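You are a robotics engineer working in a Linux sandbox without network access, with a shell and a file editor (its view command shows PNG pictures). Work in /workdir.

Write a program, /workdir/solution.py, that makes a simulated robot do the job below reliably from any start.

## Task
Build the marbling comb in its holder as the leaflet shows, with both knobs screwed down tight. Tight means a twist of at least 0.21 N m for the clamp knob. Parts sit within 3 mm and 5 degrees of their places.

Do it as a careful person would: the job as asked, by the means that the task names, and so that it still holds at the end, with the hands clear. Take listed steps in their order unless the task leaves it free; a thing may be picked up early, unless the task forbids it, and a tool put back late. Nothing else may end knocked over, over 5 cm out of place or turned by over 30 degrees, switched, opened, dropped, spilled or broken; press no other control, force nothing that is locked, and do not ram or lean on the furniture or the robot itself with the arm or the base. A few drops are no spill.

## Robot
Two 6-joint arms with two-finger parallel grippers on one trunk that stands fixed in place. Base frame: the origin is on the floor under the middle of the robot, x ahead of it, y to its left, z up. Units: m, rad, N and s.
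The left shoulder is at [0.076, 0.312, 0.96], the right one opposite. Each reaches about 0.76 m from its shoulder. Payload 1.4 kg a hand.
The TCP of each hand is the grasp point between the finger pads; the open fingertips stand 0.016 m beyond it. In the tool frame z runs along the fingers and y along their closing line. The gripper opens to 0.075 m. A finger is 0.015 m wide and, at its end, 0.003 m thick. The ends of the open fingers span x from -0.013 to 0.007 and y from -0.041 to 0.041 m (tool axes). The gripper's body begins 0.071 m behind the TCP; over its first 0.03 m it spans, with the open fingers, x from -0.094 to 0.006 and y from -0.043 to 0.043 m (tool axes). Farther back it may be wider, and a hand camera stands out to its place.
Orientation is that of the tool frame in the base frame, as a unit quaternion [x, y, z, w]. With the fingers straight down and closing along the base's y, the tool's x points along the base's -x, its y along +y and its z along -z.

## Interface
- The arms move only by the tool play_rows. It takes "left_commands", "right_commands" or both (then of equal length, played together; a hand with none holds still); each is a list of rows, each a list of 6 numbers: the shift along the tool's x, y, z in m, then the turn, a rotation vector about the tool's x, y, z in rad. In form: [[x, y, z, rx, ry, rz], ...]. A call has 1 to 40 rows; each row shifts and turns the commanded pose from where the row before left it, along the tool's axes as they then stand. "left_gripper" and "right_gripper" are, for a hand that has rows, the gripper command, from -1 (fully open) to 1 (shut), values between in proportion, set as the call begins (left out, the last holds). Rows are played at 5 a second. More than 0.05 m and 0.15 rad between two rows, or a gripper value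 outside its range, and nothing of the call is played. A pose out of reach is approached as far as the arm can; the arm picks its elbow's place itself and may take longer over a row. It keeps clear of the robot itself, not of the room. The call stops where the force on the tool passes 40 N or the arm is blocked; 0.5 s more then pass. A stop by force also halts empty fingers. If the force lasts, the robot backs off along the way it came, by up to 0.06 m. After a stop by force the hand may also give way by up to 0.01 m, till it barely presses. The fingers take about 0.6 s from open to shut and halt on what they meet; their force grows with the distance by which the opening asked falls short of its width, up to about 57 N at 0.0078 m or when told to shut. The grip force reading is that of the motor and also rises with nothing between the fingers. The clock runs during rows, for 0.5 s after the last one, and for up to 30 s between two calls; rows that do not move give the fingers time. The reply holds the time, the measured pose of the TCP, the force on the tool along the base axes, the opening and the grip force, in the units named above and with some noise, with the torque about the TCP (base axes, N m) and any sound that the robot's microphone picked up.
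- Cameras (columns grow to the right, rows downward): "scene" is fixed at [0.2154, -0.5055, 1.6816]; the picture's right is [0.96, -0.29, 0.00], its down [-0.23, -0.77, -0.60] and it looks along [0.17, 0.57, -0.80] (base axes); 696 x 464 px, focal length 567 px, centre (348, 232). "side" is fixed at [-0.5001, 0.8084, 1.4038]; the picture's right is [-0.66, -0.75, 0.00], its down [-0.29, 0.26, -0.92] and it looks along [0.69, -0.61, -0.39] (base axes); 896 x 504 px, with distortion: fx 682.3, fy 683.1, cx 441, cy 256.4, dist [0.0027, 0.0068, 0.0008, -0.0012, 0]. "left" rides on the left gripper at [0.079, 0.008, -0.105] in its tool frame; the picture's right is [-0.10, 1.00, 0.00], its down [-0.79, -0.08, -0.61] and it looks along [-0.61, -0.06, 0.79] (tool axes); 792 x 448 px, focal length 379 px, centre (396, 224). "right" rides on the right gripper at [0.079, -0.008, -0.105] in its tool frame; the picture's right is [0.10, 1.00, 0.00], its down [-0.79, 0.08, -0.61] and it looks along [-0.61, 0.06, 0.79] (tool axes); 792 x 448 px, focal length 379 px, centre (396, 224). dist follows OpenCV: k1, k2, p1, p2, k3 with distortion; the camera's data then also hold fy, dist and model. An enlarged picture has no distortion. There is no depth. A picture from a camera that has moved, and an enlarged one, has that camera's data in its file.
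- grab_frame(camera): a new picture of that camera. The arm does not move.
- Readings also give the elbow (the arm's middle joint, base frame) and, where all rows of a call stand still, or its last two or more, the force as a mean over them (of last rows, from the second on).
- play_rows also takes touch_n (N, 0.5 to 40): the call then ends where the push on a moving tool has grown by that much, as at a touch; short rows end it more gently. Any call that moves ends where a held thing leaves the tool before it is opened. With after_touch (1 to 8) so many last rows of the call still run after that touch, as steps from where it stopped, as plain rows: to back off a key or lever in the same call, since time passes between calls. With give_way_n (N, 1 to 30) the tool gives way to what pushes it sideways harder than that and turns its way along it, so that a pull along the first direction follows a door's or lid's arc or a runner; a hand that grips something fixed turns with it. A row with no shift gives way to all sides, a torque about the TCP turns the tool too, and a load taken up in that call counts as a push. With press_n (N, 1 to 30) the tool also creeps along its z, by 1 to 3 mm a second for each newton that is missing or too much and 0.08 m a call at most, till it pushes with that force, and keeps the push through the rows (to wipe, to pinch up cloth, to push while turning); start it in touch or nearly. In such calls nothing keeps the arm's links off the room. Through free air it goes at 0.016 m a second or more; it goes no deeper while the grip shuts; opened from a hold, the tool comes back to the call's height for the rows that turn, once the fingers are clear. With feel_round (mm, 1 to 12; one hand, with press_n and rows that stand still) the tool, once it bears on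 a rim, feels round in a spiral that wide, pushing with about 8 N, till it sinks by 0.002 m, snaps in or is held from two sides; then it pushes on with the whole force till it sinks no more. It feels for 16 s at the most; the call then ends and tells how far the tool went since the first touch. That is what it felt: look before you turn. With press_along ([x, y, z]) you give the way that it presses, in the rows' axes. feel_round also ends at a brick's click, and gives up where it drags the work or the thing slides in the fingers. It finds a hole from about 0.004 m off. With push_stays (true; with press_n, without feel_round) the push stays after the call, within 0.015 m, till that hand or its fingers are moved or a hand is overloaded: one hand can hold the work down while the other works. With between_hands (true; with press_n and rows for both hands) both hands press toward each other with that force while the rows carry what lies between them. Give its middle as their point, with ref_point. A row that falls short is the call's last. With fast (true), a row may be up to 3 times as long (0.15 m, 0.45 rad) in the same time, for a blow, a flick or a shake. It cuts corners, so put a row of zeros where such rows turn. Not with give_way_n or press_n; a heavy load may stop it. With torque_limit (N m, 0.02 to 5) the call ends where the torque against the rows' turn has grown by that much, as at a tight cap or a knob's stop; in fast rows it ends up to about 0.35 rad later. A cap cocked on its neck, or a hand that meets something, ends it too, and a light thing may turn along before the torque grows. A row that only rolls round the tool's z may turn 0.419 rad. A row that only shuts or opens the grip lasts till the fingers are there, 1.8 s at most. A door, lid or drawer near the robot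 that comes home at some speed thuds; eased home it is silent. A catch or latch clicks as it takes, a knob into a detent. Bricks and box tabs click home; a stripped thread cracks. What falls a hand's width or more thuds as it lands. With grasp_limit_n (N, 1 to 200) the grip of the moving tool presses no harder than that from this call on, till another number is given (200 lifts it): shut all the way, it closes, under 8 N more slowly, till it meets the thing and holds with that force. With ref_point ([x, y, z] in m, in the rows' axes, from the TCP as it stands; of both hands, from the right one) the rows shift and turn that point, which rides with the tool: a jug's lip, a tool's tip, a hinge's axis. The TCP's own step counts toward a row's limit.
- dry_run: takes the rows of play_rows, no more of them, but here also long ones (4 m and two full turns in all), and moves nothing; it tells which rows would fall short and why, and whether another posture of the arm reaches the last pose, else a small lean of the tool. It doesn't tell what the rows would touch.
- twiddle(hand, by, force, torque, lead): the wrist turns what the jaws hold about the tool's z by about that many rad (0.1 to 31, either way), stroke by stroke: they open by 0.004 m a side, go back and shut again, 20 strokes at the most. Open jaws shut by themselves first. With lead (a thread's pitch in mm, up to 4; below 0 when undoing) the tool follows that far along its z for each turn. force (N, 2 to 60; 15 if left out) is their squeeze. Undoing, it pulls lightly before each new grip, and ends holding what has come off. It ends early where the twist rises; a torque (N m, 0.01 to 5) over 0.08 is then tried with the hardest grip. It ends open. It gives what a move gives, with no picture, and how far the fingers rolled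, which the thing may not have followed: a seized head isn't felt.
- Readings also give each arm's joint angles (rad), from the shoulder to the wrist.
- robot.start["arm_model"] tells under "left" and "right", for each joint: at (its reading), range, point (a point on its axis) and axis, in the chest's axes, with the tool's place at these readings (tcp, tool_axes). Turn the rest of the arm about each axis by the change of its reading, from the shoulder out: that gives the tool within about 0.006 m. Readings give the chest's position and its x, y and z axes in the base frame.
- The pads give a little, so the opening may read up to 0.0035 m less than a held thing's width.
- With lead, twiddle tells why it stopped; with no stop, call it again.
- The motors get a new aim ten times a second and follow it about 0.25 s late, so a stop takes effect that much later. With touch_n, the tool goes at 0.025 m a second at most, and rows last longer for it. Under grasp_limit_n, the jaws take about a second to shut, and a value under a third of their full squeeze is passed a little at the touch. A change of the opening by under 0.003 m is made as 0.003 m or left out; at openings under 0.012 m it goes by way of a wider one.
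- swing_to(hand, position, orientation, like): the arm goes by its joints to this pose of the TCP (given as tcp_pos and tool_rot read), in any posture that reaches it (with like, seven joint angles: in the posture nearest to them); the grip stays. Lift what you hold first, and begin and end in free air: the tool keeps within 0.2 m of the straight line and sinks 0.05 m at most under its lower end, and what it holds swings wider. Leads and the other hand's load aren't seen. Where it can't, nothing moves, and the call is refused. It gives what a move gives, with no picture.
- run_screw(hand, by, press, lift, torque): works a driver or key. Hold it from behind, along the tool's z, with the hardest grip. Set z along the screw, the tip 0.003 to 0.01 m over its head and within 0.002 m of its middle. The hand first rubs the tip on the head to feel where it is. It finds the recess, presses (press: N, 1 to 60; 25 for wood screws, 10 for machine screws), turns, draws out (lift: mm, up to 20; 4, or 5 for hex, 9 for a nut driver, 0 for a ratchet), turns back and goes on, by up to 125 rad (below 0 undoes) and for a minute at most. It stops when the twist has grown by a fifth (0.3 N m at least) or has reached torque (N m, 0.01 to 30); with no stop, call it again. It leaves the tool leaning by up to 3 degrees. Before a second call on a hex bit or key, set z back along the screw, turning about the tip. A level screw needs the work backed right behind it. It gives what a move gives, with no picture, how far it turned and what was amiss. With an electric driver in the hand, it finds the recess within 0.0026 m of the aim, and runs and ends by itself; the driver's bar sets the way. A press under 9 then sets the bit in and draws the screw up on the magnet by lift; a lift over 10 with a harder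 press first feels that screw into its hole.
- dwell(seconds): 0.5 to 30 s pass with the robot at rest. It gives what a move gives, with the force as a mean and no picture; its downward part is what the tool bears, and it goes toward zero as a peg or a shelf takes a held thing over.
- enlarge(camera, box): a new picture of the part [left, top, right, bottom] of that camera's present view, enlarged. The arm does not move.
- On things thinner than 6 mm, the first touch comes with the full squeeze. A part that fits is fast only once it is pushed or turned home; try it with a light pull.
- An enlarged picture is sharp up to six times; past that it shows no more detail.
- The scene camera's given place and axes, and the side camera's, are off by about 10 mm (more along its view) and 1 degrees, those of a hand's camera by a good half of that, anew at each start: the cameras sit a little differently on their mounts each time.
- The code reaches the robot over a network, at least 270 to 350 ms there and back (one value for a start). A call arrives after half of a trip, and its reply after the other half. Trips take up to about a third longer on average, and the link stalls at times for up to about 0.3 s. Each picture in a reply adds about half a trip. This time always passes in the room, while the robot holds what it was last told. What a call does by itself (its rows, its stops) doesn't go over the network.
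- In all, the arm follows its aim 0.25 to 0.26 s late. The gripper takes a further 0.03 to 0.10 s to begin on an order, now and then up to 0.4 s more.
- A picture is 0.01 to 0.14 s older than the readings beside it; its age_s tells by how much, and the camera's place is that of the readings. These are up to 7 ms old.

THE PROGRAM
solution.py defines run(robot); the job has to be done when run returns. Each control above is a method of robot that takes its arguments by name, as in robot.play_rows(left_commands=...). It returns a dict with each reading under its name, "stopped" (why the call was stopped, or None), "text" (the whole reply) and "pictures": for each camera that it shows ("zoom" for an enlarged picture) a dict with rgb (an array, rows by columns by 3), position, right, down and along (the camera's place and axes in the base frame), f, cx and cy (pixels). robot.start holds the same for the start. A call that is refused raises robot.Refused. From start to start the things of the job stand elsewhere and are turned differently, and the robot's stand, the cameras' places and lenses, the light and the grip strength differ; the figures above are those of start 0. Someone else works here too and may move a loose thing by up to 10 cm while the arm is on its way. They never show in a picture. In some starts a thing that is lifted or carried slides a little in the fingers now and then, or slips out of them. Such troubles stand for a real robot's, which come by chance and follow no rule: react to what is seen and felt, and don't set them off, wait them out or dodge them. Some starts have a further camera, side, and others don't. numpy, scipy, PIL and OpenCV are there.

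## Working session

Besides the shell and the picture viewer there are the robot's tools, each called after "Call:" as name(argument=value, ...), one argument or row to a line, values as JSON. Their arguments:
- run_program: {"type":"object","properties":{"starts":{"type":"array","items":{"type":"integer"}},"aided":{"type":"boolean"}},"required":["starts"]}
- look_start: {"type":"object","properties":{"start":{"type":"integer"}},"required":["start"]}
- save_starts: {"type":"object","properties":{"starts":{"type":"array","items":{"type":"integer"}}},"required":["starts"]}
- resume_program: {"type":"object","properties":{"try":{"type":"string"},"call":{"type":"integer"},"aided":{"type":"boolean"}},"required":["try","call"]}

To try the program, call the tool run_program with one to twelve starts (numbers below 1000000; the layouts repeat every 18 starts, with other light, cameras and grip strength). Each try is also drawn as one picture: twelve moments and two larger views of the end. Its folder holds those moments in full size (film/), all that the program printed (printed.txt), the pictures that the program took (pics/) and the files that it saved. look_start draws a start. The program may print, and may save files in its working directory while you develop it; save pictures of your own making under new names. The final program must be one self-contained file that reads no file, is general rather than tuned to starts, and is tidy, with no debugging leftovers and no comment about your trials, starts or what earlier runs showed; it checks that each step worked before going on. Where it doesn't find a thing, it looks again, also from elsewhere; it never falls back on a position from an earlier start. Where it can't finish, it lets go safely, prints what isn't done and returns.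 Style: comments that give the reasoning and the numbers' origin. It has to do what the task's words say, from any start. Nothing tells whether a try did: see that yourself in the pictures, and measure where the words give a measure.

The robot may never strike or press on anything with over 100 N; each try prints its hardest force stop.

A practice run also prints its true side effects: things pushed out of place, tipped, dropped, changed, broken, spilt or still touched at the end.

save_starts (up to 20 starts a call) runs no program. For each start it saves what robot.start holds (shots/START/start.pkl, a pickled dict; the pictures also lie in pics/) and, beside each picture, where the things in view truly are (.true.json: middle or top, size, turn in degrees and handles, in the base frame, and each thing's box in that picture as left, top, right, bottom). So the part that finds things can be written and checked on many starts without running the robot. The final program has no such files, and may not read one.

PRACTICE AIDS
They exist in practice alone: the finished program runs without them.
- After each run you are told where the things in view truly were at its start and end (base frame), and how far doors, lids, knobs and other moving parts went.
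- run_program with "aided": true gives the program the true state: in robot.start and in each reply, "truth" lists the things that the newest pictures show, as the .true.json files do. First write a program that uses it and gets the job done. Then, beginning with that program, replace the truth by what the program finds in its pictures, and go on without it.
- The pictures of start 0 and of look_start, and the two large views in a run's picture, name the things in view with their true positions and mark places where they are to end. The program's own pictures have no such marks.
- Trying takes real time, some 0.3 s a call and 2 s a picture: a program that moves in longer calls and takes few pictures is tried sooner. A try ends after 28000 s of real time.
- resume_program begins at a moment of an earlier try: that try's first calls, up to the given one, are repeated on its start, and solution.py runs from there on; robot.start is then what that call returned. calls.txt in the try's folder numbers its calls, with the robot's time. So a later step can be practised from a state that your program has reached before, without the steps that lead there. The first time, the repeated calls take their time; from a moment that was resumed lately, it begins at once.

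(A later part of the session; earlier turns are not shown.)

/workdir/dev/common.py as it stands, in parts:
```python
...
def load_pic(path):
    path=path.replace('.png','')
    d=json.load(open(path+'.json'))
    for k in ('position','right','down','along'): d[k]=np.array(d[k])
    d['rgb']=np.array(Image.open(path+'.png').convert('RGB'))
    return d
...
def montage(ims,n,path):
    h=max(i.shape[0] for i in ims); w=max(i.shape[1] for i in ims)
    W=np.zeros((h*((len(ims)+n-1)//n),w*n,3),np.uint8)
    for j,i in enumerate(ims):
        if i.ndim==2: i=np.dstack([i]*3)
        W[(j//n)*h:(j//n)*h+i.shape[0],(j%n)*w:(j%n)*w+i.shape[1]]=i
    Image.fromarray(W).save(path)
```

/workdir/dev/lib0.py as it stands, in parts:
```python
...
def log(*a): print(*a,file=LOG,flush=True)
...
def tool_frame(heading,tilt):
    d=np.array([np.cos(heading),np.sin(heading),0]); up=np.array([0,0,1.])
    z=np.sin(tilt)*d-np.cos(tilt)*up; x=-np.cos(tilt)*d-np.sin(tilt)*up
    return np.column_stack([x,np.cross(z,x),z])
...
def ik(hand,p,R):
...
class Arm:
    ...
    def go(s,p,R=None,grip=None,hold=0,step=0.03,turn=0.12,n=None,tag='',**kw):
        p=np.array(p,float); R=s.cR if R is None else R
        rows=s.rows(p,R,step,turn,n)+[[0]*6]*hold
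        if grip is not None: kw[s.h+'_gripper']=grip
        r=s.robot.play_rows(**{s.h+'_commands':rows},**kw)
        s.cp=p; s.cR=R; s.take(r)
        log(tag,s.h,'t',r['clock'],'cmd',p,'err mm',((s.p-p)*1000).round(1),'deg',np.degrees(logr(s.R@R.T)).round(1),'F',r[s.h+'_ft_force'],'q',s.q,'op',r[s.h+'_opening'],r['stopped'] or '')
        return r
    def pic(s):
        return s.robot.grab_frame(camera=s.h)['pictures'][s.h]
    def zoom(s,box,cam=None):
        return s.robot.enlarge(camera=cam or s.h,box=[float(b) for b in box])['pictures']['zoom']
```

View /workdir/v/a.png

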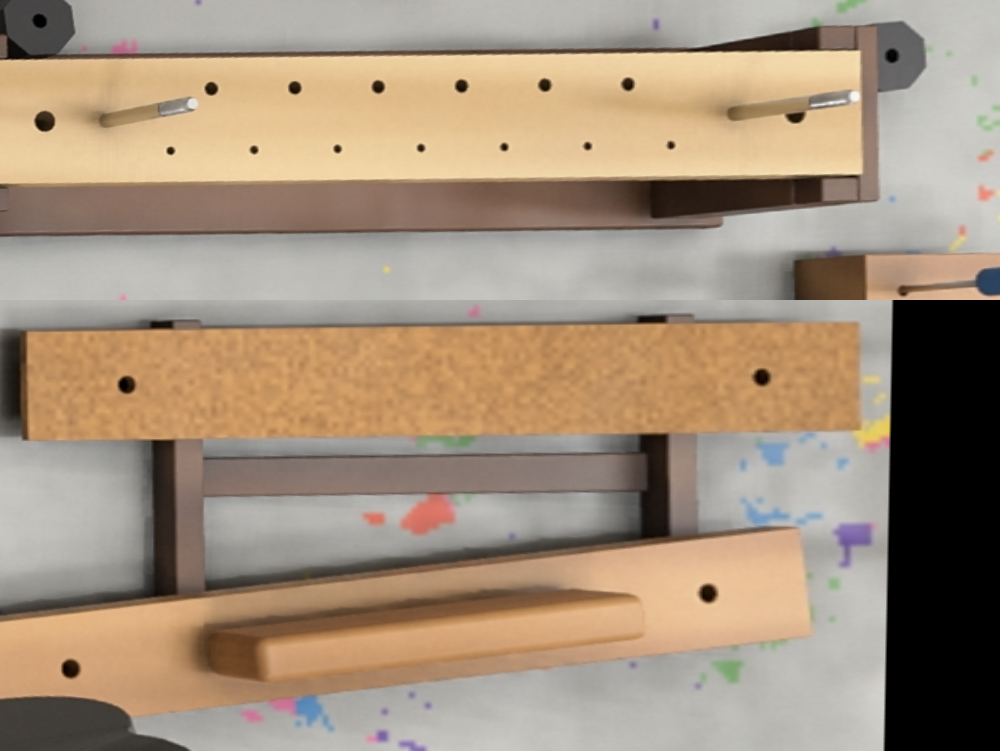

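```bash
cd /workdir
cat > dev/e3.py <<'EOF'
def run(robot):
    D=np.radians
    a=Arm(robot,'right')
    R=tool_frame(D(10),D(42)); s=np.array([0.626,-0.199,0.835])
    a.go(s-0.05*R[:,2],R,hold=1); a.pic()
    a.go(s,hold=1,step=0.015); a.pic()
    a.go(s,grip=1,hold=4); a.zoom([300,90,500,250])
    a.zoom([200,170,380,380],'scene')
    for k in range(3):
        a.go(a.cp+[0,0,0.005],hold=2); log(a.r['right_mean force'])
    a.zoom([200,170,380,380],'scene'); a.pic()
    a.go(a.cp-[0,0,0.015],hold=2,step=0.005)
    for k in range(4):
        a.go(a.cp+[-0.005,0,0],hold=2); log(a.r['right_mean force'])
    a.zoom([200,170,380,380],'scene')
    a.go(a.cp,grip=-1,hold=3)
    a.go(a.cp-0.06*R[:,2]+[0,0,0.03])
    a.zoom([200,170,380,380],'scene')
EOF
cat dev/lib0.py dev/e3.py > solution.py
```

```text
(no output)
```

Call:
run_program(
  starts=[14],
)

```text
start 14: the program ran to its end; ended at 26 s after 21 calls; force stops 0; side effects: none; picture: runs/006_start14/film.png
truly, at the start (base frame, m): thin pin middle [0.435, 0.224, 0.774], turned 90.0 degrees; thick pin middle [0.435, 0.184, 0.774], turned 90.0 degrees; thin pin middle [0.475, 0.224, 0.774], turned 90.0 degrees; guide peg middle [0.612, 0.162, 0.746], turned -151.0 degrees; thick pin middle [0.516, 0.225, 0.774], turned 90.0 degrees; thin pin middle [0.515, 0.184, 0.774], turned 90.0 degrees; thick pin middle [0.555, 0.224, 0.774], turned 90.0 degrees; thin pin middle [0.555, 0.184, 0.774], turned 90.0 degrees; thick pin middle [0.434, -0.325, 0.774], turned 90.0 degrees; thin pin middle [0.436, -0.364, 0.774], turned 90.0 degrees; guide peg middle [0.712, -0.12, 0.746], turned -32.0 degrees; thick pin middle [0.475, -0.366, 0.774], turned 90.0 degrees; thin pin middle [0.516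, -0.324, 0.774], turned 90.0 degrees; thick pin middle [0.515, -0.366, 0.774], turned 90.0 degrees; thin pin middle [0.556, -0.325, 0.774], turned 90.0 degrees; cork strip middle [0.508, -0.07, 0.754], turned -90.0 degrees
truly, at the end (base frame, m): thin pin middle [0.435, 0.224, 0.774], turned 90.0 degrees; thick pin middle [0.435, 0.184, 0.774], turned 90.0 degrees; thin pin middle [0.475, 0.224, 0.774], turned 90.0 degrees; guide peg middle [0.612, 0.162, 0.746], turned -151.0 degrees; thick pin middle [0.516, 0.225, 0.774], turned 90.0 degrees; thin pin middle [0.515, 0.184, 0.774], turned 90.0 degrees; thick pin middle [0.555, 0.224, 0.774], turned 90.0 degrees; thin pin middle [0.555, 0.184, 0.774], turned 90.0 degrees; thick pin middle [0.434, -0.325, 0.774], turned 90.0 degrees; thin pin middle [0.436, -0.364, 0.774], turned 90.0 degrees; guide peg middle [0.712, -0.12, 0.746], turned -32.0 degrees; thick pin middle [0.475, -0.366, 0.774], turned 90.0 degrees; thin pin middle [0.516, -0.324, 0.774], turned 90.0 degrees; thick pin middle [0.515, -0.366, 0.774], turned 90.0 degrees; thin pin middle [0.556, -0.325, 0.774], turned 90.0 degrees; cork strip middle [0.508, -0.07, 0.754], turned -90.0 degrees
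```

```bash
cd /workdir; d=$(ls -d runs/*start14 | tail -1); cat $d/log.txt; cd dev; python3 -c "
from common import *
fs=sorted(glob.glob('../$d/pics/*.png'))[4:]
montage([load_pic(f)['rgb'] for f in fs[:9]],3,'../v/a.png')
"
```

```text
 right t 3.3 cmd [ 0.5931 -0.2048  0.8722] err mm [-1.5 -1.7  1.6] deg [ 0.   0.1 -0.2] F [-0.3, 0.1, 0.1] q [0.175 0.635 0.    1.543 0.234 1.574 0.002] op 0.075 
 right t 5.6 cmd [ 0.626 -0.199  0.835] err mm [-2.  -1.5  0.8] deg [-0.1  0.2 -0.2] F [-1.0, 0.1, -0.2] q [0.175 0.817 0.    1.388 0.209 1.574 0.002] op 0.075 
 right t 8.3 cmd [ 0.626 -0.199  0.835] err mm [-0.3 -0.8  1.5] deg [ 0.4 -0.1 -0.2] F [0.6, -0.5, 2.7] q [0.175 0.819 0.    1.384 0.204 1.569 0.009] op 0.0053 
 right t 10.6 cmd [ 0.626 -0.199  0.84 ] err mm [-0.2 -0.9 -1.2] deg [ 0.5  0.2 -0.2] F [-0.7, -0.2, -0.8] q [0.173 0.819 0.    1.374 0.22  1.567 0.009] op 0.005 
[-0.1, -0.54, -1.11]
 right t 12.0 cmd [ 0.626 -0.199  0.845] err mm [-0.9 -0.8 -2.9] deg [ 0.4  0.4 -0.2] F [-0.5, 0.8, -0.8] q [0.175 0.812 0.    1.367 0.236 1.567 0.007] op 0.005 
[0.48, 0.17, -2.45]
 right t 13.4 cmd [ 0.626 -0.199  0.85 ] err mm [-1.2 -1.2 -3.7] deg [0.  0.5 0.1] F [-0.5, 0.7, -1.8] q [0.175 0.806 0.    1.358 0.255 1.569 0.   ] op 0.005 
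[0.05, 0.08, -2.41]
 right t 16.4 cmd [ 0.626 -0.199  0.835] err mm [-0.6  0.2  0.8] deg [ 0.4  0.3 -0.2] F [-0.9, -2.3, 2.7] q [0.176 0.822 0.    1.377 0.213 1.567 0.009] op 0.0053 
 right t 17.7 cmd [ 0.621 -0.199  0.835] err mm [3.7 0.2 1.7] deg [ 0.6 -0.6 -0.2] F [2.3, -0.2, 1.4] q [0.176 0.808 0.    1.407 0.18  1.567 0.009] op 0.005 
[2.28, -0.38, 1.52]
 right t 19.1 cmd [ 0.616 -0.199  0.835] err mm [7.2 0.4 2.5] deg [ 0.7 -1.6 -0.2] F [2.7, -0.8, 0.6] q [0.176 0.792 0.    1.443 0.141 1.569 0.01 ] op 0.005 
[3.85, -0.64, 0.04]
 right t 20.6 cmd [ 0.611 -0.199  0.835] err mm [9.4 0.5 4.8] deg [ 0.6 -2.4 -0.4] F [5.4, 0.0, -0.8] q [0.18  0.771 0.    1.48  0.113 1.576 0.01 ] op 0.005 
[5.82, 0.26, -1.81]
 right t 22.0 cmd [ 0.606 -0.199  0.835] err mm [12.1  0.2  6.4] deg [ 0.5 -3.3 -0.1] F [6.5, 0.2, -2.5] q [0.18  0.756 0.    1.51  0.086 1.578 0.005] op 0.005 
[6.72, 0.73, -2.03]
 right t 24.4 cmd [ 0.606 -0.199  0.835] err mm [ 0.7 -1.2 -0.9] deg [ 0.2 -0.2 -0.1] F [1.1, 0.2, -0.5] q [0.182 0.752 0.    1.518 0.134 1.578 0.009] op 0.0745 
 right t 25.8 cmd [ 0.5665 -0.206   0.9096] err mm [-1.4 -1.  -0.4] deg [ 0.2 -0.2 -0.1] F [2.5, 0.7, -0.2] q [0.183 0.489 0.    1.628 0.286 1.578 0.009] op 0.0745 
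```

View /workdir/v/a.png

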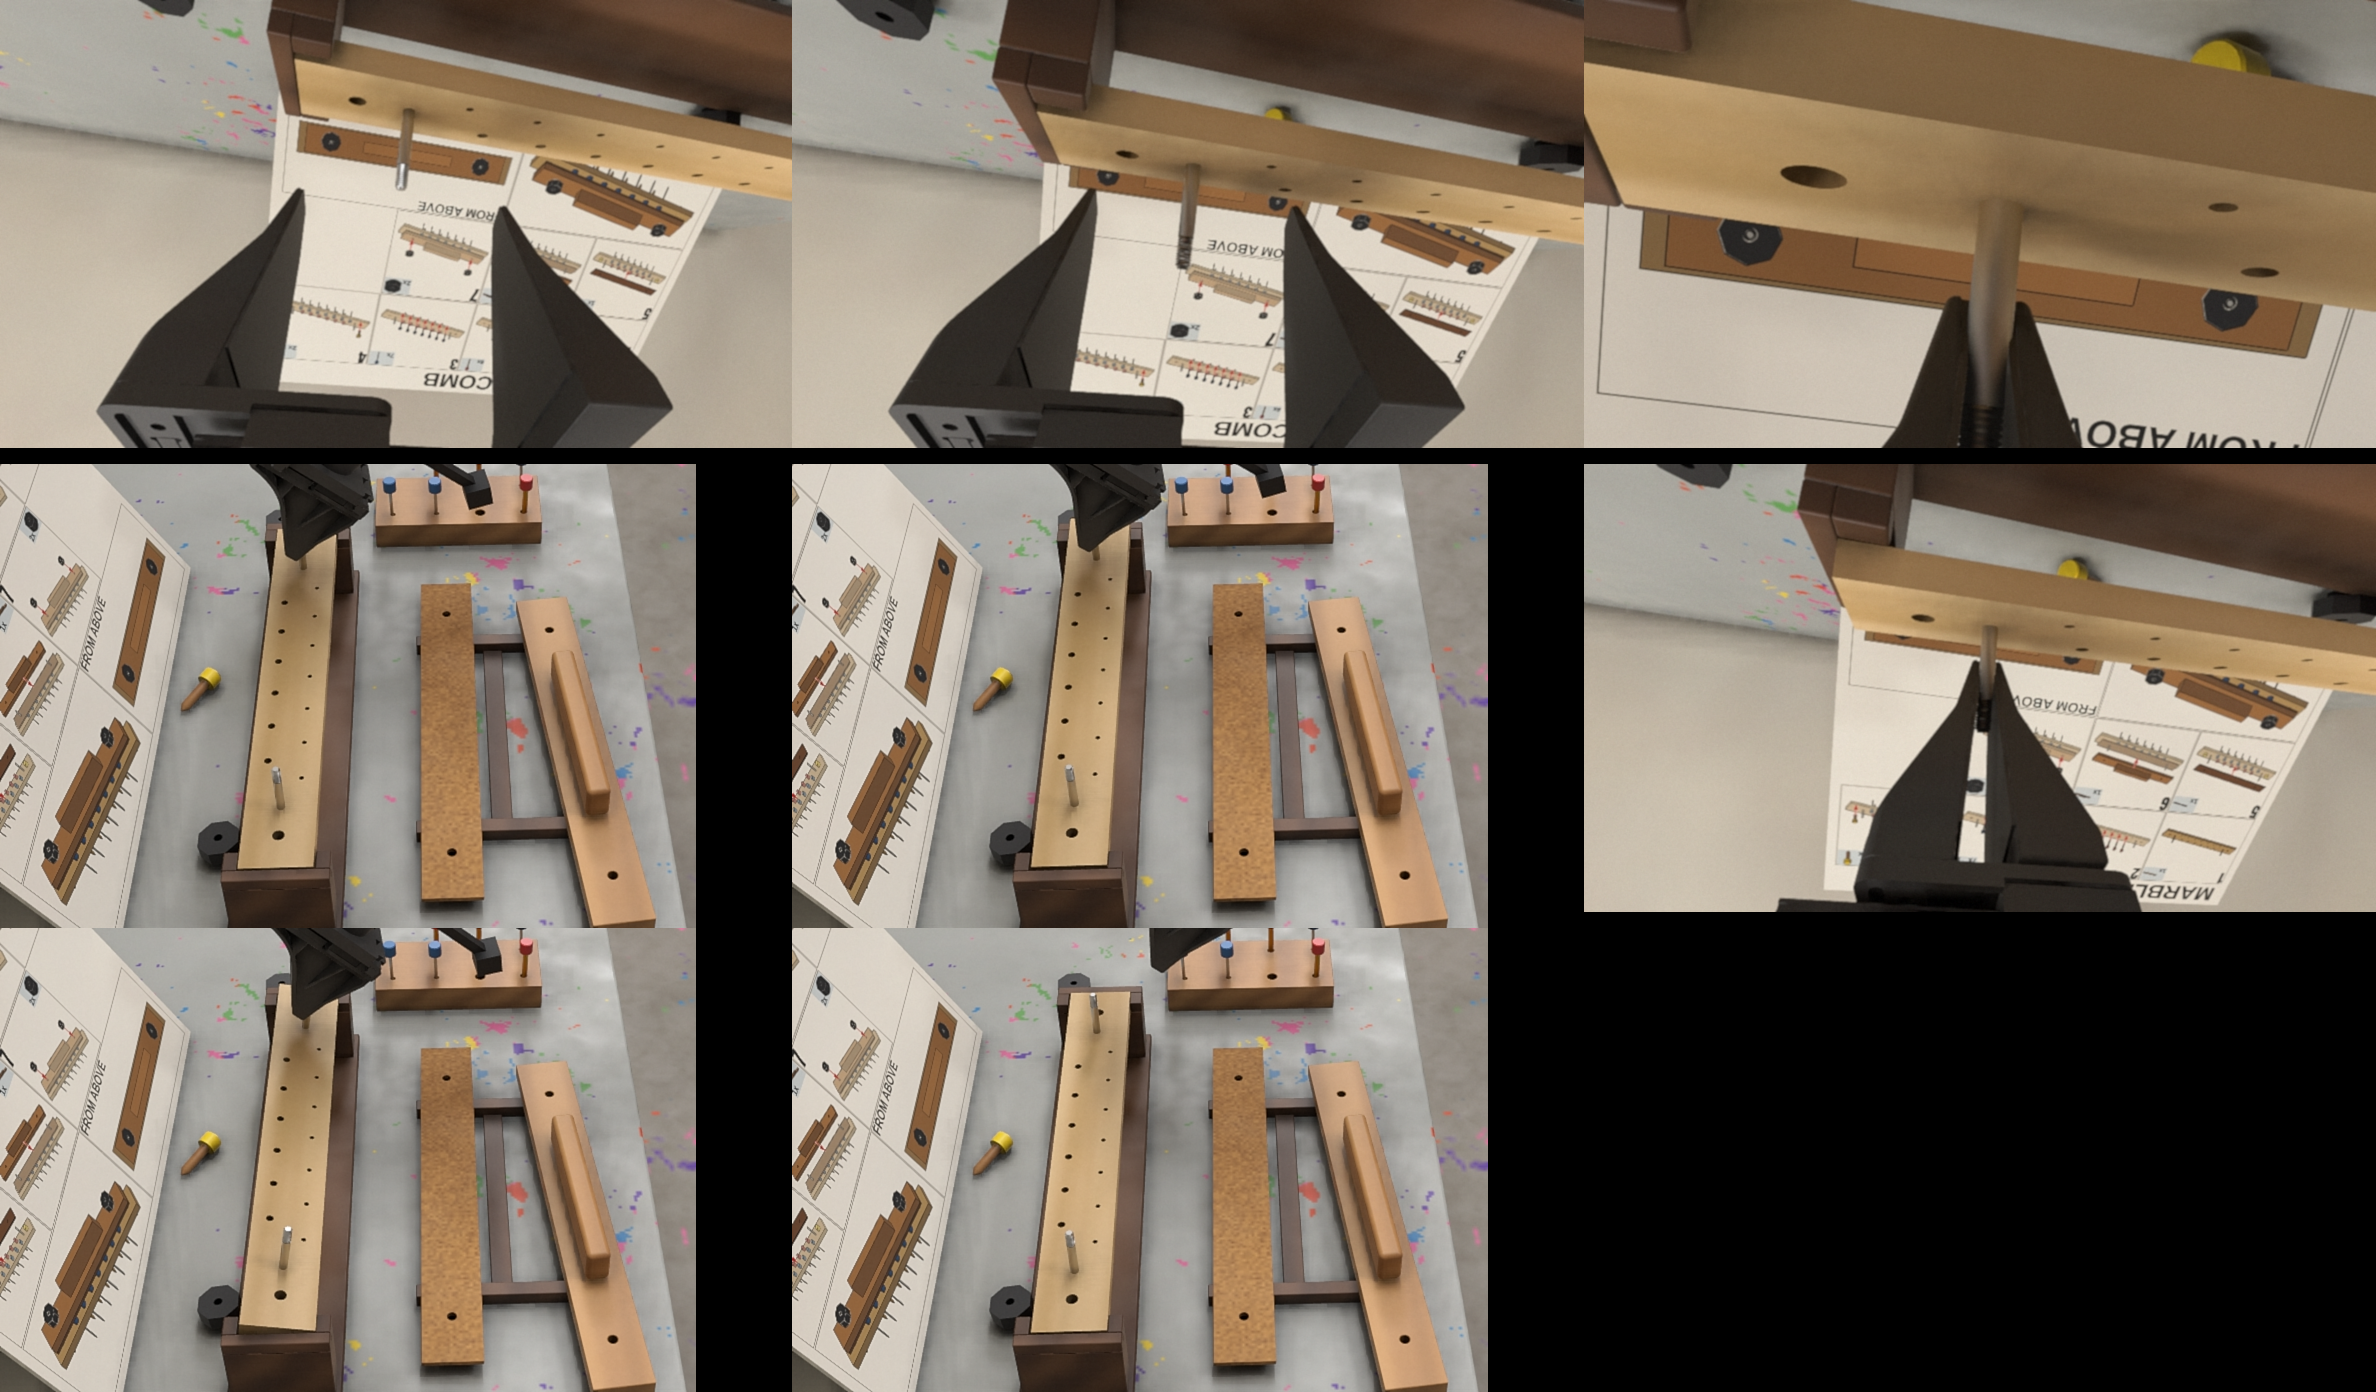

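```bash
cd /workdir
python3 - <<'EOF'
import pickle
for s in range(18):
    d=pickle.load(open(f'shots/{s}/start.pkl','rb'))
    print(s,[(c,round(p['f'],1),p['cx'],p['cy'],p['rgb'].shape[1],'D' if 'dist' in p else '') for c,p in d['pictures'].items() if c!='side'])
EOF
cat > dev/e4.py <<'EOF'
def run(robot):
    D=np.radians
    recs=[]
    cam=robot.start['pictures']['scene']
    key=round(float(cam['position'][1]),2)
    hx,hy={0.71:(0.625,-0.07),-0.51:(0.585,0.03),0.58:(0.62,0.09),-1.12:(0.58,-0.03)}[key]
    arms={h:Arm(robot,h) for h in ('right','left')}
    def szoom(X,w,camn='scene'):
        c=robot.start['pictures'][camn]; v=np.array(X)-c['position']; z=v@c['along']
        u=c['cx']+c['f']*(v@c['right'])/z; t=c['cy']+c['f']*(v@c['down'])/z; k=w*c['f']/z
        try: robot.enlarge(camera=camn,box=[u-k*.75,t-k/2,u+k*.75,t+k/2])
        except robot.Refused as e: log('ref',e)
    arms['right'].go([0.25,-0.5,1.02]); 
    for dy in (-0.14,0,0.14): szoom([hx,hy+dy,0.79],0.17)
    for h,sg in (('right',-1),('left',1)):
        a=arms[h]
        for (dx,dy,z,hd,tl) in [(-0.20,0.10,1.0,10,10),(-0.12,0.08,0.95,15,25),(-0.03,0.06,0.90,20,45),(-0.01,0.03,0.875,22,52),(-0.02,0.13,0.89,50,45),(-0.03,0.13,0.89,-25,45),(-0.08,0.28,0.90,65,30),(-0.16,0.24,0.88,40,25),(-0.14,0.06,0.9,75,10),(-0.12,0.2,0.9,-15,20),(-0.02,0.10,0.885,15,48)]:
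            p=np.array([hx+dx,hy+sg*dy,z]); R=tool_frame(-sg*D(hd),D(tl)); q,d=ik(h,p,R)
            if q is None or d>0.505: log('skip',d); continue
            r=a.go(p,R,hold=1); pic=a.pic()
            recs.append(dict(h=h,p=a.p,R=a.R,q=a.q,pic=pic,r={k:v for k,v in r.items() if k!='pictures'}))
            if tl==10 and hd==10:
                for g in (-1,0,1):
                    r=a.go(a.cp,grip=g,hold=3); recs.append(dict(h=h,fing=r[h+'_opening'],pic=a.zoom([270,120,530,267])))
                a.go(a.cp,grip=-1)
        a.go([0.3,sg*0.45,1.0],tool_frame(0,0))
    pickle.dump(recs,open('recs.pkl','wb'))
EOF
cat dev/lib0.py dev/e4.py > solution.py
```

```text
0 [('scene', 567.2, 348.0, 232.0, 696, ''), ('right', 379.3, 396.0, 224.0, 792, ''), ('left', 379.3, 396.0, 224.0, 792, '')]
1 [('scene', 524.3, 348.0, 232.0, 696, ''), ('right', 379.3, 396.0, 224.0, 792, ''), ('left', 379.3, 396.0, 224.0, 792, '')]
2 [('scene', 496.9, 348.0, 232.0, 696, ''), ('right', 379.3, 396.0, 224.0, 792, ''), ('left', 379.3, 396.0, 224.0, 792, '')]
3 [('scene', 453.6, 348.0, 232.0, 696, ''), ('right', 379.3, 396.0, 224.0, 792, ''), ('left', 379.3, 396.0, 224.0, 792, '')]
4 [('scene', 637.4, 348.0, 232.0, 696, ''), ('right', 379.3, 396.0, 224.0, 792, ''), ('left', 379.3, 396.0, 224.0, 792, '')]
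5 [('scene', 531.6, 348.0, 232.0, 696, ''), ('right', 379.3, 396.0, 224.0, 792, ''), ('left', 379.3, 396.0, 224.0, 792, '')]
6 [('scene', 468.4, 348.0, 232.0, 696, ''), ('right', 379.3, 396.0, 224.0, 792, ''), ('left', 379.3, 396.0, 224.0, 792, '')]
7 [('scene', 637.4, 348.0, 232.0, 696, ''), ('right', 379.3, 396.0, 224.0, 792, ''), ('left', 379.3, 396.0, 224.0, 792, '')]
8 [('scene', 534.4, 348.0, 232.0, 696, ''), ('right', 379.3, 396.0, 224.0, 792, ''), ('left', 379.3, 396.0, 224.0, 792, '')]
9 [('scene', 577.7, 348.0, 232.0, 696, ''), ('right', 379.3, 396.0, 224.0, 792, ''), ('left', 379.3, 396.0, 224.0, 792, '')]
10 [('scene', 601.6, 348.0, 232.0, 696, ''), ('right', 379.3, 396.0, 224.0, 792, ''), ('left', 379.3, 396.0, 224.0, 792, '')]
11 [('scene', 576.2, 348.0, 232.0, 696, ''), ('right', 379.3, 396.0, 224.0, 792, ''), ('left', 379.3, 396.0, 224.0, 792, '')]
12 [('scene', 549.2, 348.0, 232.0, 696, ''), ('right', 379.3, 396.0, 224.0, 792, ''), ('left', 379.3, 396.0, 224.0, 792, '')]
13 [('scene', 514.7, 348.0, 232.0, 696, ''), ('right', 379.3, 396.0, 224.0, 792, ''), ('left', 379.3, 396.0, 224.0, 792, '')]
14 [('scene', 637.4, 348.0, 232.0, 696, ''), ('right', 379.3, 396.0, 224.0, 792, ''), ('left', 379.3, 396.0, 224.0, 792, '')]
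15 [('scene', 535.5, 348.0, 232.0, 696, ''), ('right', 379.3, 396.0, 224.0, 792, ''), ('left', 379.3, 396.0, 224.0, 792, '')]
16 [('scene', 558.6, 348.0, 232.0, 696, ''), ('right', 379.3, 396.0, 224.0, 792, ''), ('left', 379.3, 396.0, 224.0, 792, '')]
17 [('scene', 594.6, 348.0, 232.0, 696, ''), ('right', 379.3, 396.0, 224.0, 792, ''), ('left', 379.3, 396.0, 224.0, 792, '')]
```

Call:
run_program(
  starts=[14,0,9,4],
)

```text
start 14: the program ran to its end; ended at 80 s after 51 calls; force stops 0; side effects: none; picture: runs/007_start14/film.png
truly, at the start (base frame, m): thin pin middle [0.435, 0.224, 0.774], turned 90.0 degrees; thick pin middle [0.435, 0.184, 0.774], turned 90.0 degrees; thin pin middle [0.475, 0.224, 0.774], turned 90.0 degrees; guide peg middle [0.612, 0.162, 0.746], turned -151.0 degrees; thick pin middle [0.516, 0.225, 0.774], turned 90.0 degrees; thin pin middle [0.515, 0.184, 0.774], turned 90.0 degrees; thick pin middle [0.555, 0.224, 0.774], turned 90.0 degrees; thin pin middle [0.555, 0.184, 0.774], turned 90.0 degrees; thick pin middle [0.434, -0.325, 0.774], turned 90.0 degrees; thin pin middle [0.436, -0.364, 0.774], turned 90.0 degrees; guide peg middle [0.712, -0.12, 0.746], turned -32.0 degrees; thick pin middle [0.475, -0.366, 0.774], turned 90.0 degrees; thin pin middle [0.516, -0.324, 0.774], turned 90.0 degrees; thick pin middle [0.515, -0.366, 0.774], turned 90.0 degrees; thin pin middle [0.556, -0.325, 0.774], turned 90.0 degrees; cork strip middle [0.508, -0.07, 0.754], turned -90.0 degrees
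truly, at the end (base frame, m): thin pin middle [0.435, 0.224, 0.774], turned 90.0 degrees; thick pin middle [0.435, 0.184, 0.774], turned 90.0 degrees; thin pin middle [0.475, 0.224, 0.774], turned 90.0 degrees; guide peg middle [0.612, 0.162, 0.746], turned -151.0 degrees; thick pin middle [0.516, 0.225, 0.774], turned 90.0 degrees; thin pin middle [0.515, 0.184, 0.774], turned 90.0 degrees; thick pin middle [0.555, 0.224, 0.774], turned 90.0 degrees; thin pin middle [0.555, 0.184, 0.774], turned 90.0 degrees; thick pin middle [0.434, -0.325, 0.774], turned 90.0 degrees; thin pin middle [0.436, -0.364, 0.774], turned 90.0 degrees; guide peg middle [0.712, -0.12, 0.746], turned -32.0 degrees; thick pin middle [0.475, -0.366, 0.774], turned 90.0 degrees; thin pin middle [0.516, -0.324, 0.774], turned 90.0 degrees; thick pin middle [0.515, -0.366, 0.774], turned 90.0 degrees; thin pin middle [0.556, -0.325, 0.774], turned 90.0 degrees; cork strip middle [0.508, -0.07, 0.754], turned -90.0 degrees

start 0: the program ran to its end; ended at 97 s after 64 calls; force stops 0; side effects: none; picture: runs/007_start0/film.png
truly, at the start (base frame, m): thin pin middle [0.361, 0.327, 0.774], turned 105.0 degrees; thick pin middle [0.371, 0.288, 0.774], turned 105.0 degrees; thin pin middle [0.399, 0.337, 0.774], turned 105.0 degrees; guide peg middle [0.594, 0.235, 0.751], turned 132.0 degrees; thick pin middle [0.439, 0.348, 0.774], turned 105.0 degrees; thin pin middle [0.448, 0.309, 0.774], turned 105.0 degrees; thick pin middle [0.477, 0.358, 0.774], turned 105.0 degrees; thin pin middle [0.487, 0.319, 0.774], turned 105.0 degrees; thick pin middle [0.479, -0.228, 0.774], turned 96.0 degrees; thin pin middle [0.484, -0.267, 0.774], turned 96.0 degrees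; guide peg middle [0.37, -0.21, 0.746], turned -20.0 degrees; thick pin middle [0.523, -0.265, 0.774], turned 96.0 degrees; thin pin middle [0.559, -0.219, 0.774], turned 96.0 degrees; thick pin middle [0.563, -0.261, 0.774], turned 96.0 degrees; thin pin middle [0.6, -0.217, 0.774], turned 96.0 degrees; cork strip middle [0.464, -0.007, 0.754], turned -98.0 degrees
truly, at the end (base frame, m): thin pin middle [0.361, 0.327, 0.774], turned 105.0 degrees; thick pin middle [0.371, 0.288, 0.774], turned 105.0 degrees; thin pin middle [0.399, 0.337, 0.774], turned 105.0 degrees; guide peg middle [0.594, 0.235, 0.751], turned 132.0 degrees; thick pin middle [0.439, 0.348, 0.774], turned 105.0 degrees; thin pin middle [0.448, 0.309, 0.774], turned 105.0 degrees; thick pin middle [0.477, 0.358, 0.774], turned 105.0 degrees; thin pin middle [0.487, 0.319, 0.774], turned 105.0 degrees; thick pin middle [0.479, -0.228, 0.774], turned 96.0 degrees; thin pin middle [0.484, -0.267, 0.774], turned 96.0 degrees; guide peg middle [0.37, -0.21, 0.746], turned -20.0 degrees; thick pin middle [0.523, -0.265, 0.774], turned 96.0 degrees; thin pin middle [0.559, -0.219, 0.774], turned 96.0 degrees; thick pin middle [0.563, -0.261, 0.774], turned 96.0 degrees; thin pin middle [0.6, -0.217, 0.774], turned 96.0 degrees; cork strip middle [0.464, -0.007, 0.754], turned -98.0 degrees

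start 9: the program ran to its end; ended at 73 s after 49 calls; force stops 0; side effects: none; picture: runs/007_start9/film.png
truly, at the start (base frame, m): thin pin middle [0.441, 0.342, 0.774], turned 120.0 degrees; thick pin middle [0.461, 0.308, 0.774], turned 120.0 degrees; thin pin middle [0.475, 0.362, 0.774], turned 120.0 degrees; guide peg middle [0.748, 0.389, 0.746], turned 40.0 degrees; thick pin middle [0.511, 0.384, 0.774], turned 120.0 degrees; thin pin middle [0.53, 0.348, 0.774], turned 120.0 degrees; thick pin middle [0.544, 0.403, 0.774], turned 120.0 degrees; thin pin middle [0.565, 0.368, 0.774], turned 120.0 degrees; thick pin middle [0.448, -0.148, 0.774], turned 88.0 degrees; thin pin middle [0.448, -0.187, 0.774], turned 88.0 degrees; guide peg middle [0.359, 0.03, 0.746], turned -106.0 degrees; thick pin middle [0.487, -0.19, 0.774], turned 88.0 degrees; thin pin middle [0.529, -0.149, 0.774], turned 88.0 degrees; thick pin middle [0.527, -0.191, 0.774], turned 88.0 degrees; thin pin middle [0.57, -0.152, 0.774], turned 88.0 degrees; cork strip middle [0.499, 0.057, 0.754], turned -91.0 degrees
truly, at the end (base frame, m): thin pin middle [0.441, 0.342, 0.774], turned 120.0 degrees; thick pin middle [0.461, 0.308, 0.774], turned 120.0 degrees; thin pin middle [0.475, 0.362, 0.774], turned 120.0 degrees; guide peg middle [0.748, 0.389, 0.746], turned 40.0 degrees; thick pin middle [0.511, 0.384, 0.774], turned 120.0 degrees; thin pin middle [0.53, 0.348, 0.774], turned 120.0 degrees; thick pin middle [0.544, 0.403, 0.774], turned 120.0 degrees; thin pin middle [0.565, 0.368, 0.774], turned 120.0 degrees; thick pin middle [0.448, -0.148, 0.774], turned 88.0 degrees; thin pin middle [0.448, -0.187, 0.774], turned 88.0 degrees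; guide peg middle [0.359, 0.03, 0.746], turned -106.0 degrees; thick pin middle [0.487, -0.19, 0.774], turned 88.0 degrees; thin pin middle [0.529, -0.149, 0.774], turned 88.0 degrees; thick pin middle [0.527, -0.191, 0.774], turned 88.0 degrees; thin pin middle [0.57, -0.152, 0.774], turned 88.0 degrees; cork strip middle [0.499, 0.057, 0.754], turned -91.0 degrees

start 4: the program ran to its end; ended at 95 s after 64 calls; force stops 0; side effects: none; picture: runs/007_start4/film.png
truly, at the start (base frame, m): thin pin middle [0.501, 0.266, 0.774], turned 96.0 degrees; thick pin middle [0.505, 0.227, 0.774], turned 96.0 degrees; thin pin middle [0.54, 0.271, 0.774], turned 96.0 degrees; guide peg middle [0.335, 0.051, 0.746], turned 38.0 degrees; thick pin middle [0.581, 0.276, 0.774], turned 96.0 degrees; thin pin middle [0.584, 0.235, 0.774], turned 96.0 degrees; thick pin middle [0.62, 0.279, 0.774], turned 96.0 degrees; thin pin middle [0.624, 0.239, 0.774], turned 96.0 degrees; thick pin middle [0.403, -0.316, 0.774], turned 97.0 degrees; thin pin middle [0.41, -0.355, 0.774], turned 97.0 degrees; guide peg middle [0.353, -0.226, 0.746], turned 105.0 degrees; thick pin middle [0.449, -0.351, 0.774], turned 97.0 degrees; thin pin middle [0.484, -0.305, 0.774], turned 97.0 degrees; thick pin middle [0.489, -0.346, 0.774], turned 97.0 degrees; thin pin middle [0.524, -0.3, 0.774], turned 97.0 degrees; cork strip middle [0.485, -0.042, 0.754], turned -91.0 degrees
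truly, at the end (base frame, m): thin pin middle [0.501, 0.266, 0.774], turned 96.0 degrees; thick pin middle [0.505, 0.227, 0.774], turned 96.0 degrees; thin pin middle [0.54, 0.271, 0.774], turned 96.0 degrees; guide peg middle [0.335, 0.051, 0.746], turned 38.0 degrees; thick pin middle [0.581, 0.276, 0.774], turned 96.0 degrees; thin pin middle [0.584, 0.235, 0.774], turned 96.0 degrees; thick pin middle [0.62, 0.279, 0.774], turned 96.0 degrees; thin pin middle [0.624, 0.239, 0.774], turned 96.0 degrees; thick pin middle [0.403, -0.316, 0.774], turned 97.0 degrees; thin pin middle [0.41, -0.355, 0.774], turned 97.0 degrees; guide peg middle [0.353, -0.226, 0.746], turned 105.0 degrees; thick pin middle [0.449, -0.351, 0.774], turned 97.0 degrees; thin pin middle [0.484, -0.305, 0.774], turned 97.0 degrees; thick pin middle [0.489, -0.346, 0.774], turned 97.0 degrees; thin pin middle [0.524, -0.3, 0.774], turned 97.0 degrees; cork strip middle [0.485, -0.042, 0.754], turned -91.0 degrees
```

```bash
cd /workdir/dev; cat > vis0.py <<'EOF'
import numpy as np, cv2
from scipy.spatial.transform import Rotation as Rot
MM=1e-3
UP=np.array([0.,0.,1.])
def unit(v):
    v=np.asarray(v,float); return v/np.linalg.norm(v,axis=-1,keepdims=True)
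def rotv(v): return Rot.from_rotvec(np.asarray(v,float)).as_matrix()
def logr(R): return Rot.from_matrix(R).as_rotvec()
class Pose:
    def __init__(s,p=(0,0,0),R=np.eye(3)): s.p=np.array(p,float); s.R=np.array(R,float)
    def __matmul__(s,o):
        if isinstance(o,Pose): return Pose(s.p+s.R@o.p,s.R@o.R)
        return np.asarray(o,float)@s.R.T+s.p
    @property
    def inv(s): return Pose(-s.R.T@s.p,s.R.T)
class View:
    def __init__(s,pic,pose=None):
        R=np.column_stack([pic['right'],pic['down'],pic['along']]); u,_,vt=np.linalg.svd(R)
        s.pose=pose or Pose(pic['position'],u@vt); s.rgb=pic['rgb']; s.f=pic['f']; s.c=np.array([pic['cx'],pic['cy']])-0.5
        s.size=np.array(s.rgb.shape[1::-1]); s.smooth={}
    def project(s,X):
        Y=s.pose.inv@X
        return s.c+s.f*Y[...,:2]/np.maximum(Y[...,2:],1e-3)
    def ray(s,uv):
        d=(np.asarray(uv,float)-s.c)/s.f
        return np.concatenate([d,np.ones_like(d[...,:1])],-1)@s.pose.R.T
    def on_level(s,uv,z):
        r=s.ray(uv); return s.pose.p+r*((z-s.pose.p[2])/r[...,2:])
    def inside(s,uv,m=0): return np.all((uv>=m)&(uv<=s.size-1-m),-1)
    def colours(s,uv,blur=0.7):
        if blur not in s.smooth: s.smooth[blur]=cv2.GaussianBlur(s.rgb.astype(np.float32),(0,0),blur)
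        uv=np.asarray(uv,np.float32); flat=uv.reshape(-1,uv.shape[-2],2)
        return cv2.remap(s.smooth[blur],flat[...,0],flat[...,1],cv2.INTER_LINEAR,borderMode=cv2.BORDER_REPLICATE).reshape(uv.shape[:-1]+(3,))
def along(a,b,step):
    n=max(2,int(round(np.linalg.norm(b-a)/step))); t=(np.arange(n)[:,None]+0.5)/n
    return a+t*(b-a),np.tile(unit(b-a),(n,1))
def arc(c,r,a0,a1,step):
    n=max(4,int(round(abs(a1-a0)*r/step))); a=a0+(a1-a0)*(np.arange(n)+0.5)/n
    return c+r*np.c_[np.cos(a),np.sin(a),0*a],np.c_[-np.sin(a),np.cos(a),0*a]
class Prism:
    """Upright convex prism on a counter-clockwise polygon."""
    def __init__(s,poly,z0,z1,step=0.006,drawn=True):
        s.poly=np.array(poly,float); s.z0,s.z1,s.step,s.drawn=z0,z1,step,drawn
        e=unit(np.roll(s.poly,-1,0)-s.poly); n=np.c_[e[:,1],-e[:,0],0*e[:,0]]
        s.N=np.vstack([n,UP,-UP]); s.d=np.r_[(n[:,:2]*s.poly).sum(1),z1,-z0]
    def edges(s,eye):
        if not s.drawn: return []
        seen=s.N@eye>s.d; n=len(s.poly); out=[]
        for i in range(n):
            a,b=s.poly[i],s.poly[(i+1)%n]
            if seen[i] or seen[n]: out.append(along(np.r_[a,s.z1],np.r_[b,s.z1],s.step))
            if seen[i] or seen[n+1]: out.append(along(np.r_[a,s.z0],np.r_[b,s.z0],s.step))
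            if seen[i] or seen[(i-1)%n]: out.append(along(np.r_[a,s.z0],np.r_[a,s.z1],s.step))
        return out
    def hides(s,eye,X,margin=-0.0003):
        num=s.d+margin-X@s.N.T; den=(eye-X)@s.N.T
        t=num/np.where(np.abs(den)<1e-12,1e-12,den)
        return np.where(den<0,t,0).max(1).clip(0)<np.where(den>=0,t,1).min(1).clip(None,1)
    def distance(s,X):
        g=X@s.N.T-s.d; side=g[...,:-2].max(-1); up=g[...,-2:].max(-1)
        return np.where((side>0)&(up>0),np.hypot(side,up),np.maximum(side,up))
def box(x0,x1,y0,y1,z0,z1,**kw): return Prism([(x0,y0),(x1,y0),(x1,y1),(x0,y1)],z0,z1,**kw)
def polygon(r,n,c=(0,0),phase=0.):
    a=phase+2*np.pi*np.arange(n)/n; return np.c_[np.cos(a),np.sin(a)]*r+c
class Round(Prism):
    """Upright cylinder, or cone from radius r0 at its foot to r1 at its top."""
    def __init__(s,c,r0,r1,z0,z1,step=0.001,rims=(True,True)):
        super().__init__(polygon(min(r0,r1)+1e-6,12,c),z0,z1,step); s.c,s.r,s.rims=np.r_[c,0.],(r0,r1),rims
    def edges(s,eye):
        v=eye-s.c; a=np.arctan2(v[1],v[0]); k=(s.r[1]-s.r[0])/(s.z1-s.z0)
        cosine=(s.r[0]+k*(v[2]-s.z0))/np.hypot(v[0],v[1]); w=np.arccos(np.clip(cosine,-1,1)); out=[]
        if abs(cosine)<1:
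            for b in (a-w,a+w):
                d=np.array([np.cos(b),np.sin(b),0]); out.append(along(s.c+s.r[0]*d+s.z0*UP,s.c+s.r[1]*d+s.z1*UP,s.step))
        for r,z,full,rim in zip(s.r,(s.z0,s.z1),(v[2]<s.z0,v[2]>s.z1),s.rims):
            h=np.pi if full else w
            if rim and h>0: out.append(arc(s.c+z*UP,r,a-h,a+h,s.step))
        return out
class Hole:
    def __init__(s,c,r,step=0.0008): s.c,s.r,s.step=np.array(c,float),r,step
    def edges(s,eye): return [arc(s.c,s.r,0,2*np.pi,s.step)] if eye[2]>s.c[2] else []
    def hides(s,eye,X,margin=0): return np.zeros(len(X),bool)
def outline(view,parts,pose,covers=()):
    eye=pose.inv@view.pose.p
    E=[(X,T,np.full(len(X),100*i+j)) for i,p in enumerate(parts) for j,(X,T) in enumerate(p.edges(eye))]
    X,T,tag=(np.concatenate(c) for c in zip(*E))
    keep=view.inside(view.project(pose@X),3)&((view.pose.inv@(pose@X))[:,2]>0.02)
    X,T,tag=X[keep],T[keep],tag[keep]
    hid=np.zeros(len(X),bool)
    for p in parts: hid|=p.hides(eye,X)
    for cp,ps in covers:
        Y=cp.inv@(pose@X); e=cp.inv@view.pose.p
        for p in ps: hid|=p.hides(e,Y,0.0007)
    return X[~hid],T[~hid],tag[~hid]
def find_edges(view,X,T,reach,blur=0.7,keep=3,floor=2.5):
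    uv=view.project(X); t=view.project(X+1e-4*T)-uv; t/=np.linalg.norm(t,axis=1,keepdims=True)+1e-12
    n=np.c_[-t[:,1],t[:,0]]; s=np.arange(-reach-1.5,reach+1.6,0.5)
    line=uv[:,None]+s[None,:,None]*n[:,None]
    col=sum(view.colours(line+k*t[:,None],blur) for k in (-1,0,1))/3
    g=np.linalg.norm(col[:,2:]-col[:,:-2],axis=2); s=s[1:-1]
    a,b,c=g[:,:-2],g[:,1:-1],g[:,2:]
    peak=(b>=a)&(b>c)&(b>floor)&(b>0.2*g.max(1,keepdims=True))&view.inside(line[:,2:-2],1)
    at=s[1:-1]+0.25*(a-c)/np.minimum(a-2*b+c,-1e-6)
    score=np.where(peak,np.sqrt(b)*np.exp(-0.5*(at/reach)**2),0)
    best=np.argsort(-score,1)[:,:keep]; pick=lambda v:np.take_along_axis(v,best,1)
    return n,(uv*n).sum(1)[:,None]+pick(at),np.where(pick(score)>0,pick(b),0)
def track(views,parts,pose,sigma,reaches=(8,4,2.5),covers=(),pivot=(0,0,0),noise=0.6):
    prior=pose; pivot=np.array(pivot,float); P=np.diag(1/np.asarray(sigma,float)**2)
    for reach in reaches:
        data=[]
        for v in views:
            X,T,tag=outline(v,parts,pose,covers)
            if len(X): data.append((v,X,tag)+find_edges(v,pose@X,T@pose.R.T,reach))
        for it in range(6):
            width=max(0.9,reach*0.6**(it+1)); c=pose@pivot
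            H=P.copy(); b=-P@np.r_[c-prior@pivot,logr(pose.R@prior.R.T)]; info=[]
            for v,X,tag,n,at,g in data:
                W=pose@X; Y=v.pose.inv@W; r=at-(v.project(W)*n).sum(1)[:,None]
                like=np.minimum(g/12,1)/(1+(r/width)**2)**2; k=like.argmax(1); i=np.arange(len(k)); r=r[i,k]; w=like[i,k]
                dY=np.c_[n,-(n*Y[:,:2]).sum(1)/Y[:,2]]*v.f/Y[:,2:]; dW=dY@v.pose.R.T
                J=np.c_[dW,np.cross(W-c,dW)]; ww=w/(noise*width)**2
                H+=(J.T*ww)@J; b+=J.T@(ww*r); info.append((v,W,tag,n,r,(g[i,k]>0)&(np.abs(r)<1.2)))
            d=np.linalg.solve(H,b); R=rotv(d[3:]); pose=Pose(c+d[:3]+R@(pose.p-c),R@pose.R)
    good=np.concatenate([i[5] for i in info]) if info else np.zeros(1)
    return pose,good.mean(),info,H
def draw(info_i,scale=1):
    v,W,tag,n,r,good=info_i; im=cv2.resize(v.rgb,None,fx=scale,fy=scale,interpolation=cv2.INTER_CUBIC)
    for uv,g in zip(v.project(W),good):
        cv2.circle(im,tuple(int(round(x)) for x in ((uv+0.5)*scale-0.5)*8),6,(0,255,0) if g else (255,0,0),-1,cv2.LINE_AA,3)
    return im
EOF
cat > t3.py <<'EOF'
from common import *
from vis0 import *
def holder(row=0.013,guide=0.153,stud=0.128):
    parts=[Hole((-row,0.034*k,0),0.0017) for k in range(-3,4)]+[Hole((row,0.034*(k+.5),0),0.0027) for k in range(-3,3)]+[Hole((0,s*guide,0),0.0042) for s in (-1,1)]
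    parts+=[box(-.027,.027,-.18,.18,-.012,0)]
    parts+=[Round((0,s*stud),.003,.003,0,0.042,step=0.002,rims=(False,True)) for s in (-1,1)]
    return parts
if __name__=='__main__':
  ims=[]
  for s,(hx,hy) in {14:(0.635,-0.049),0:(0.585,0.03),9:(0.62,0.09),4:(0.58,-0.03)}.items():
    V=[View(load_pic(f)) for f in sorted(glob.glob(f'../runs/007_start{s}/pics/*zoom.png'))[:3]]
    # coarse search by darkness at the holes
    best=None
    pts=np.array([p.c for p in holder()[:15]])
    for yaw in np.radians(np.arange(-2.5,2.6,0.25)):
        g=np.stack(np.meshgrid(np.arange(-.05,.05,.001),np.arange(-.05,.05,.001)),-1).reshape(-1,2)
        X=(pts@rotv([0,0,yaw]).T)[None]+np.c_[g+[hx,hy],np.full(len(g),0.809)][:,None]
        sc=np.zeros(X.shape[:2])
        for v in V:
            uv=v.project(X); sc=np.maximum(sc,v.inside(uv)*(v.colours(uv,8.)[...,0]-v.colours(uv,2.)[...,0]))
        sc=np.sqrt(sc).sum(1); k=sc.argmax()
        if best is None or sc[k]>best[0]: best=(sc[k],Pose(np.r_[g[k]+[hx,hy],0.809],rotv([0,0,yaw])))
    pose,fr,info,H=track(V,holder()[:15],best[1],[.02]*3+[.03]*3,reaches=(8,5,3,3))
    print(s,pose.p,np.degrees(logr(pose.R)),fr)
    pickle.dump(pose,open(f'/tmp/hp{s}.pkl','wb'))
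    pose,fr,info,H=track(V,holder(),pose,[1e-6]*6,reaches=(3,))
    ims+=[draw(i) for i in info]
  montage(ims[:9],3,'../v/a.png')
EOF
python3 t3.py
```

```text
14 [ 0.6392 -0.0741  0.784 ] [-1.6345  0.5177  0.359 ] 0.9056179775280899
0 [0.5855 0.0368 0.8105] [ 2.3632  1.4888 -0.3714] 0.914572864321608
9 [0.6412 0.0571 0.7979] [-1.7789  1.6257  0.0798] 0.9530201342281879
4 [ 0.5595 -0.0353  0.7926] [ 1.5809 -0.0472  0.6917] 0.9564393939393939
```

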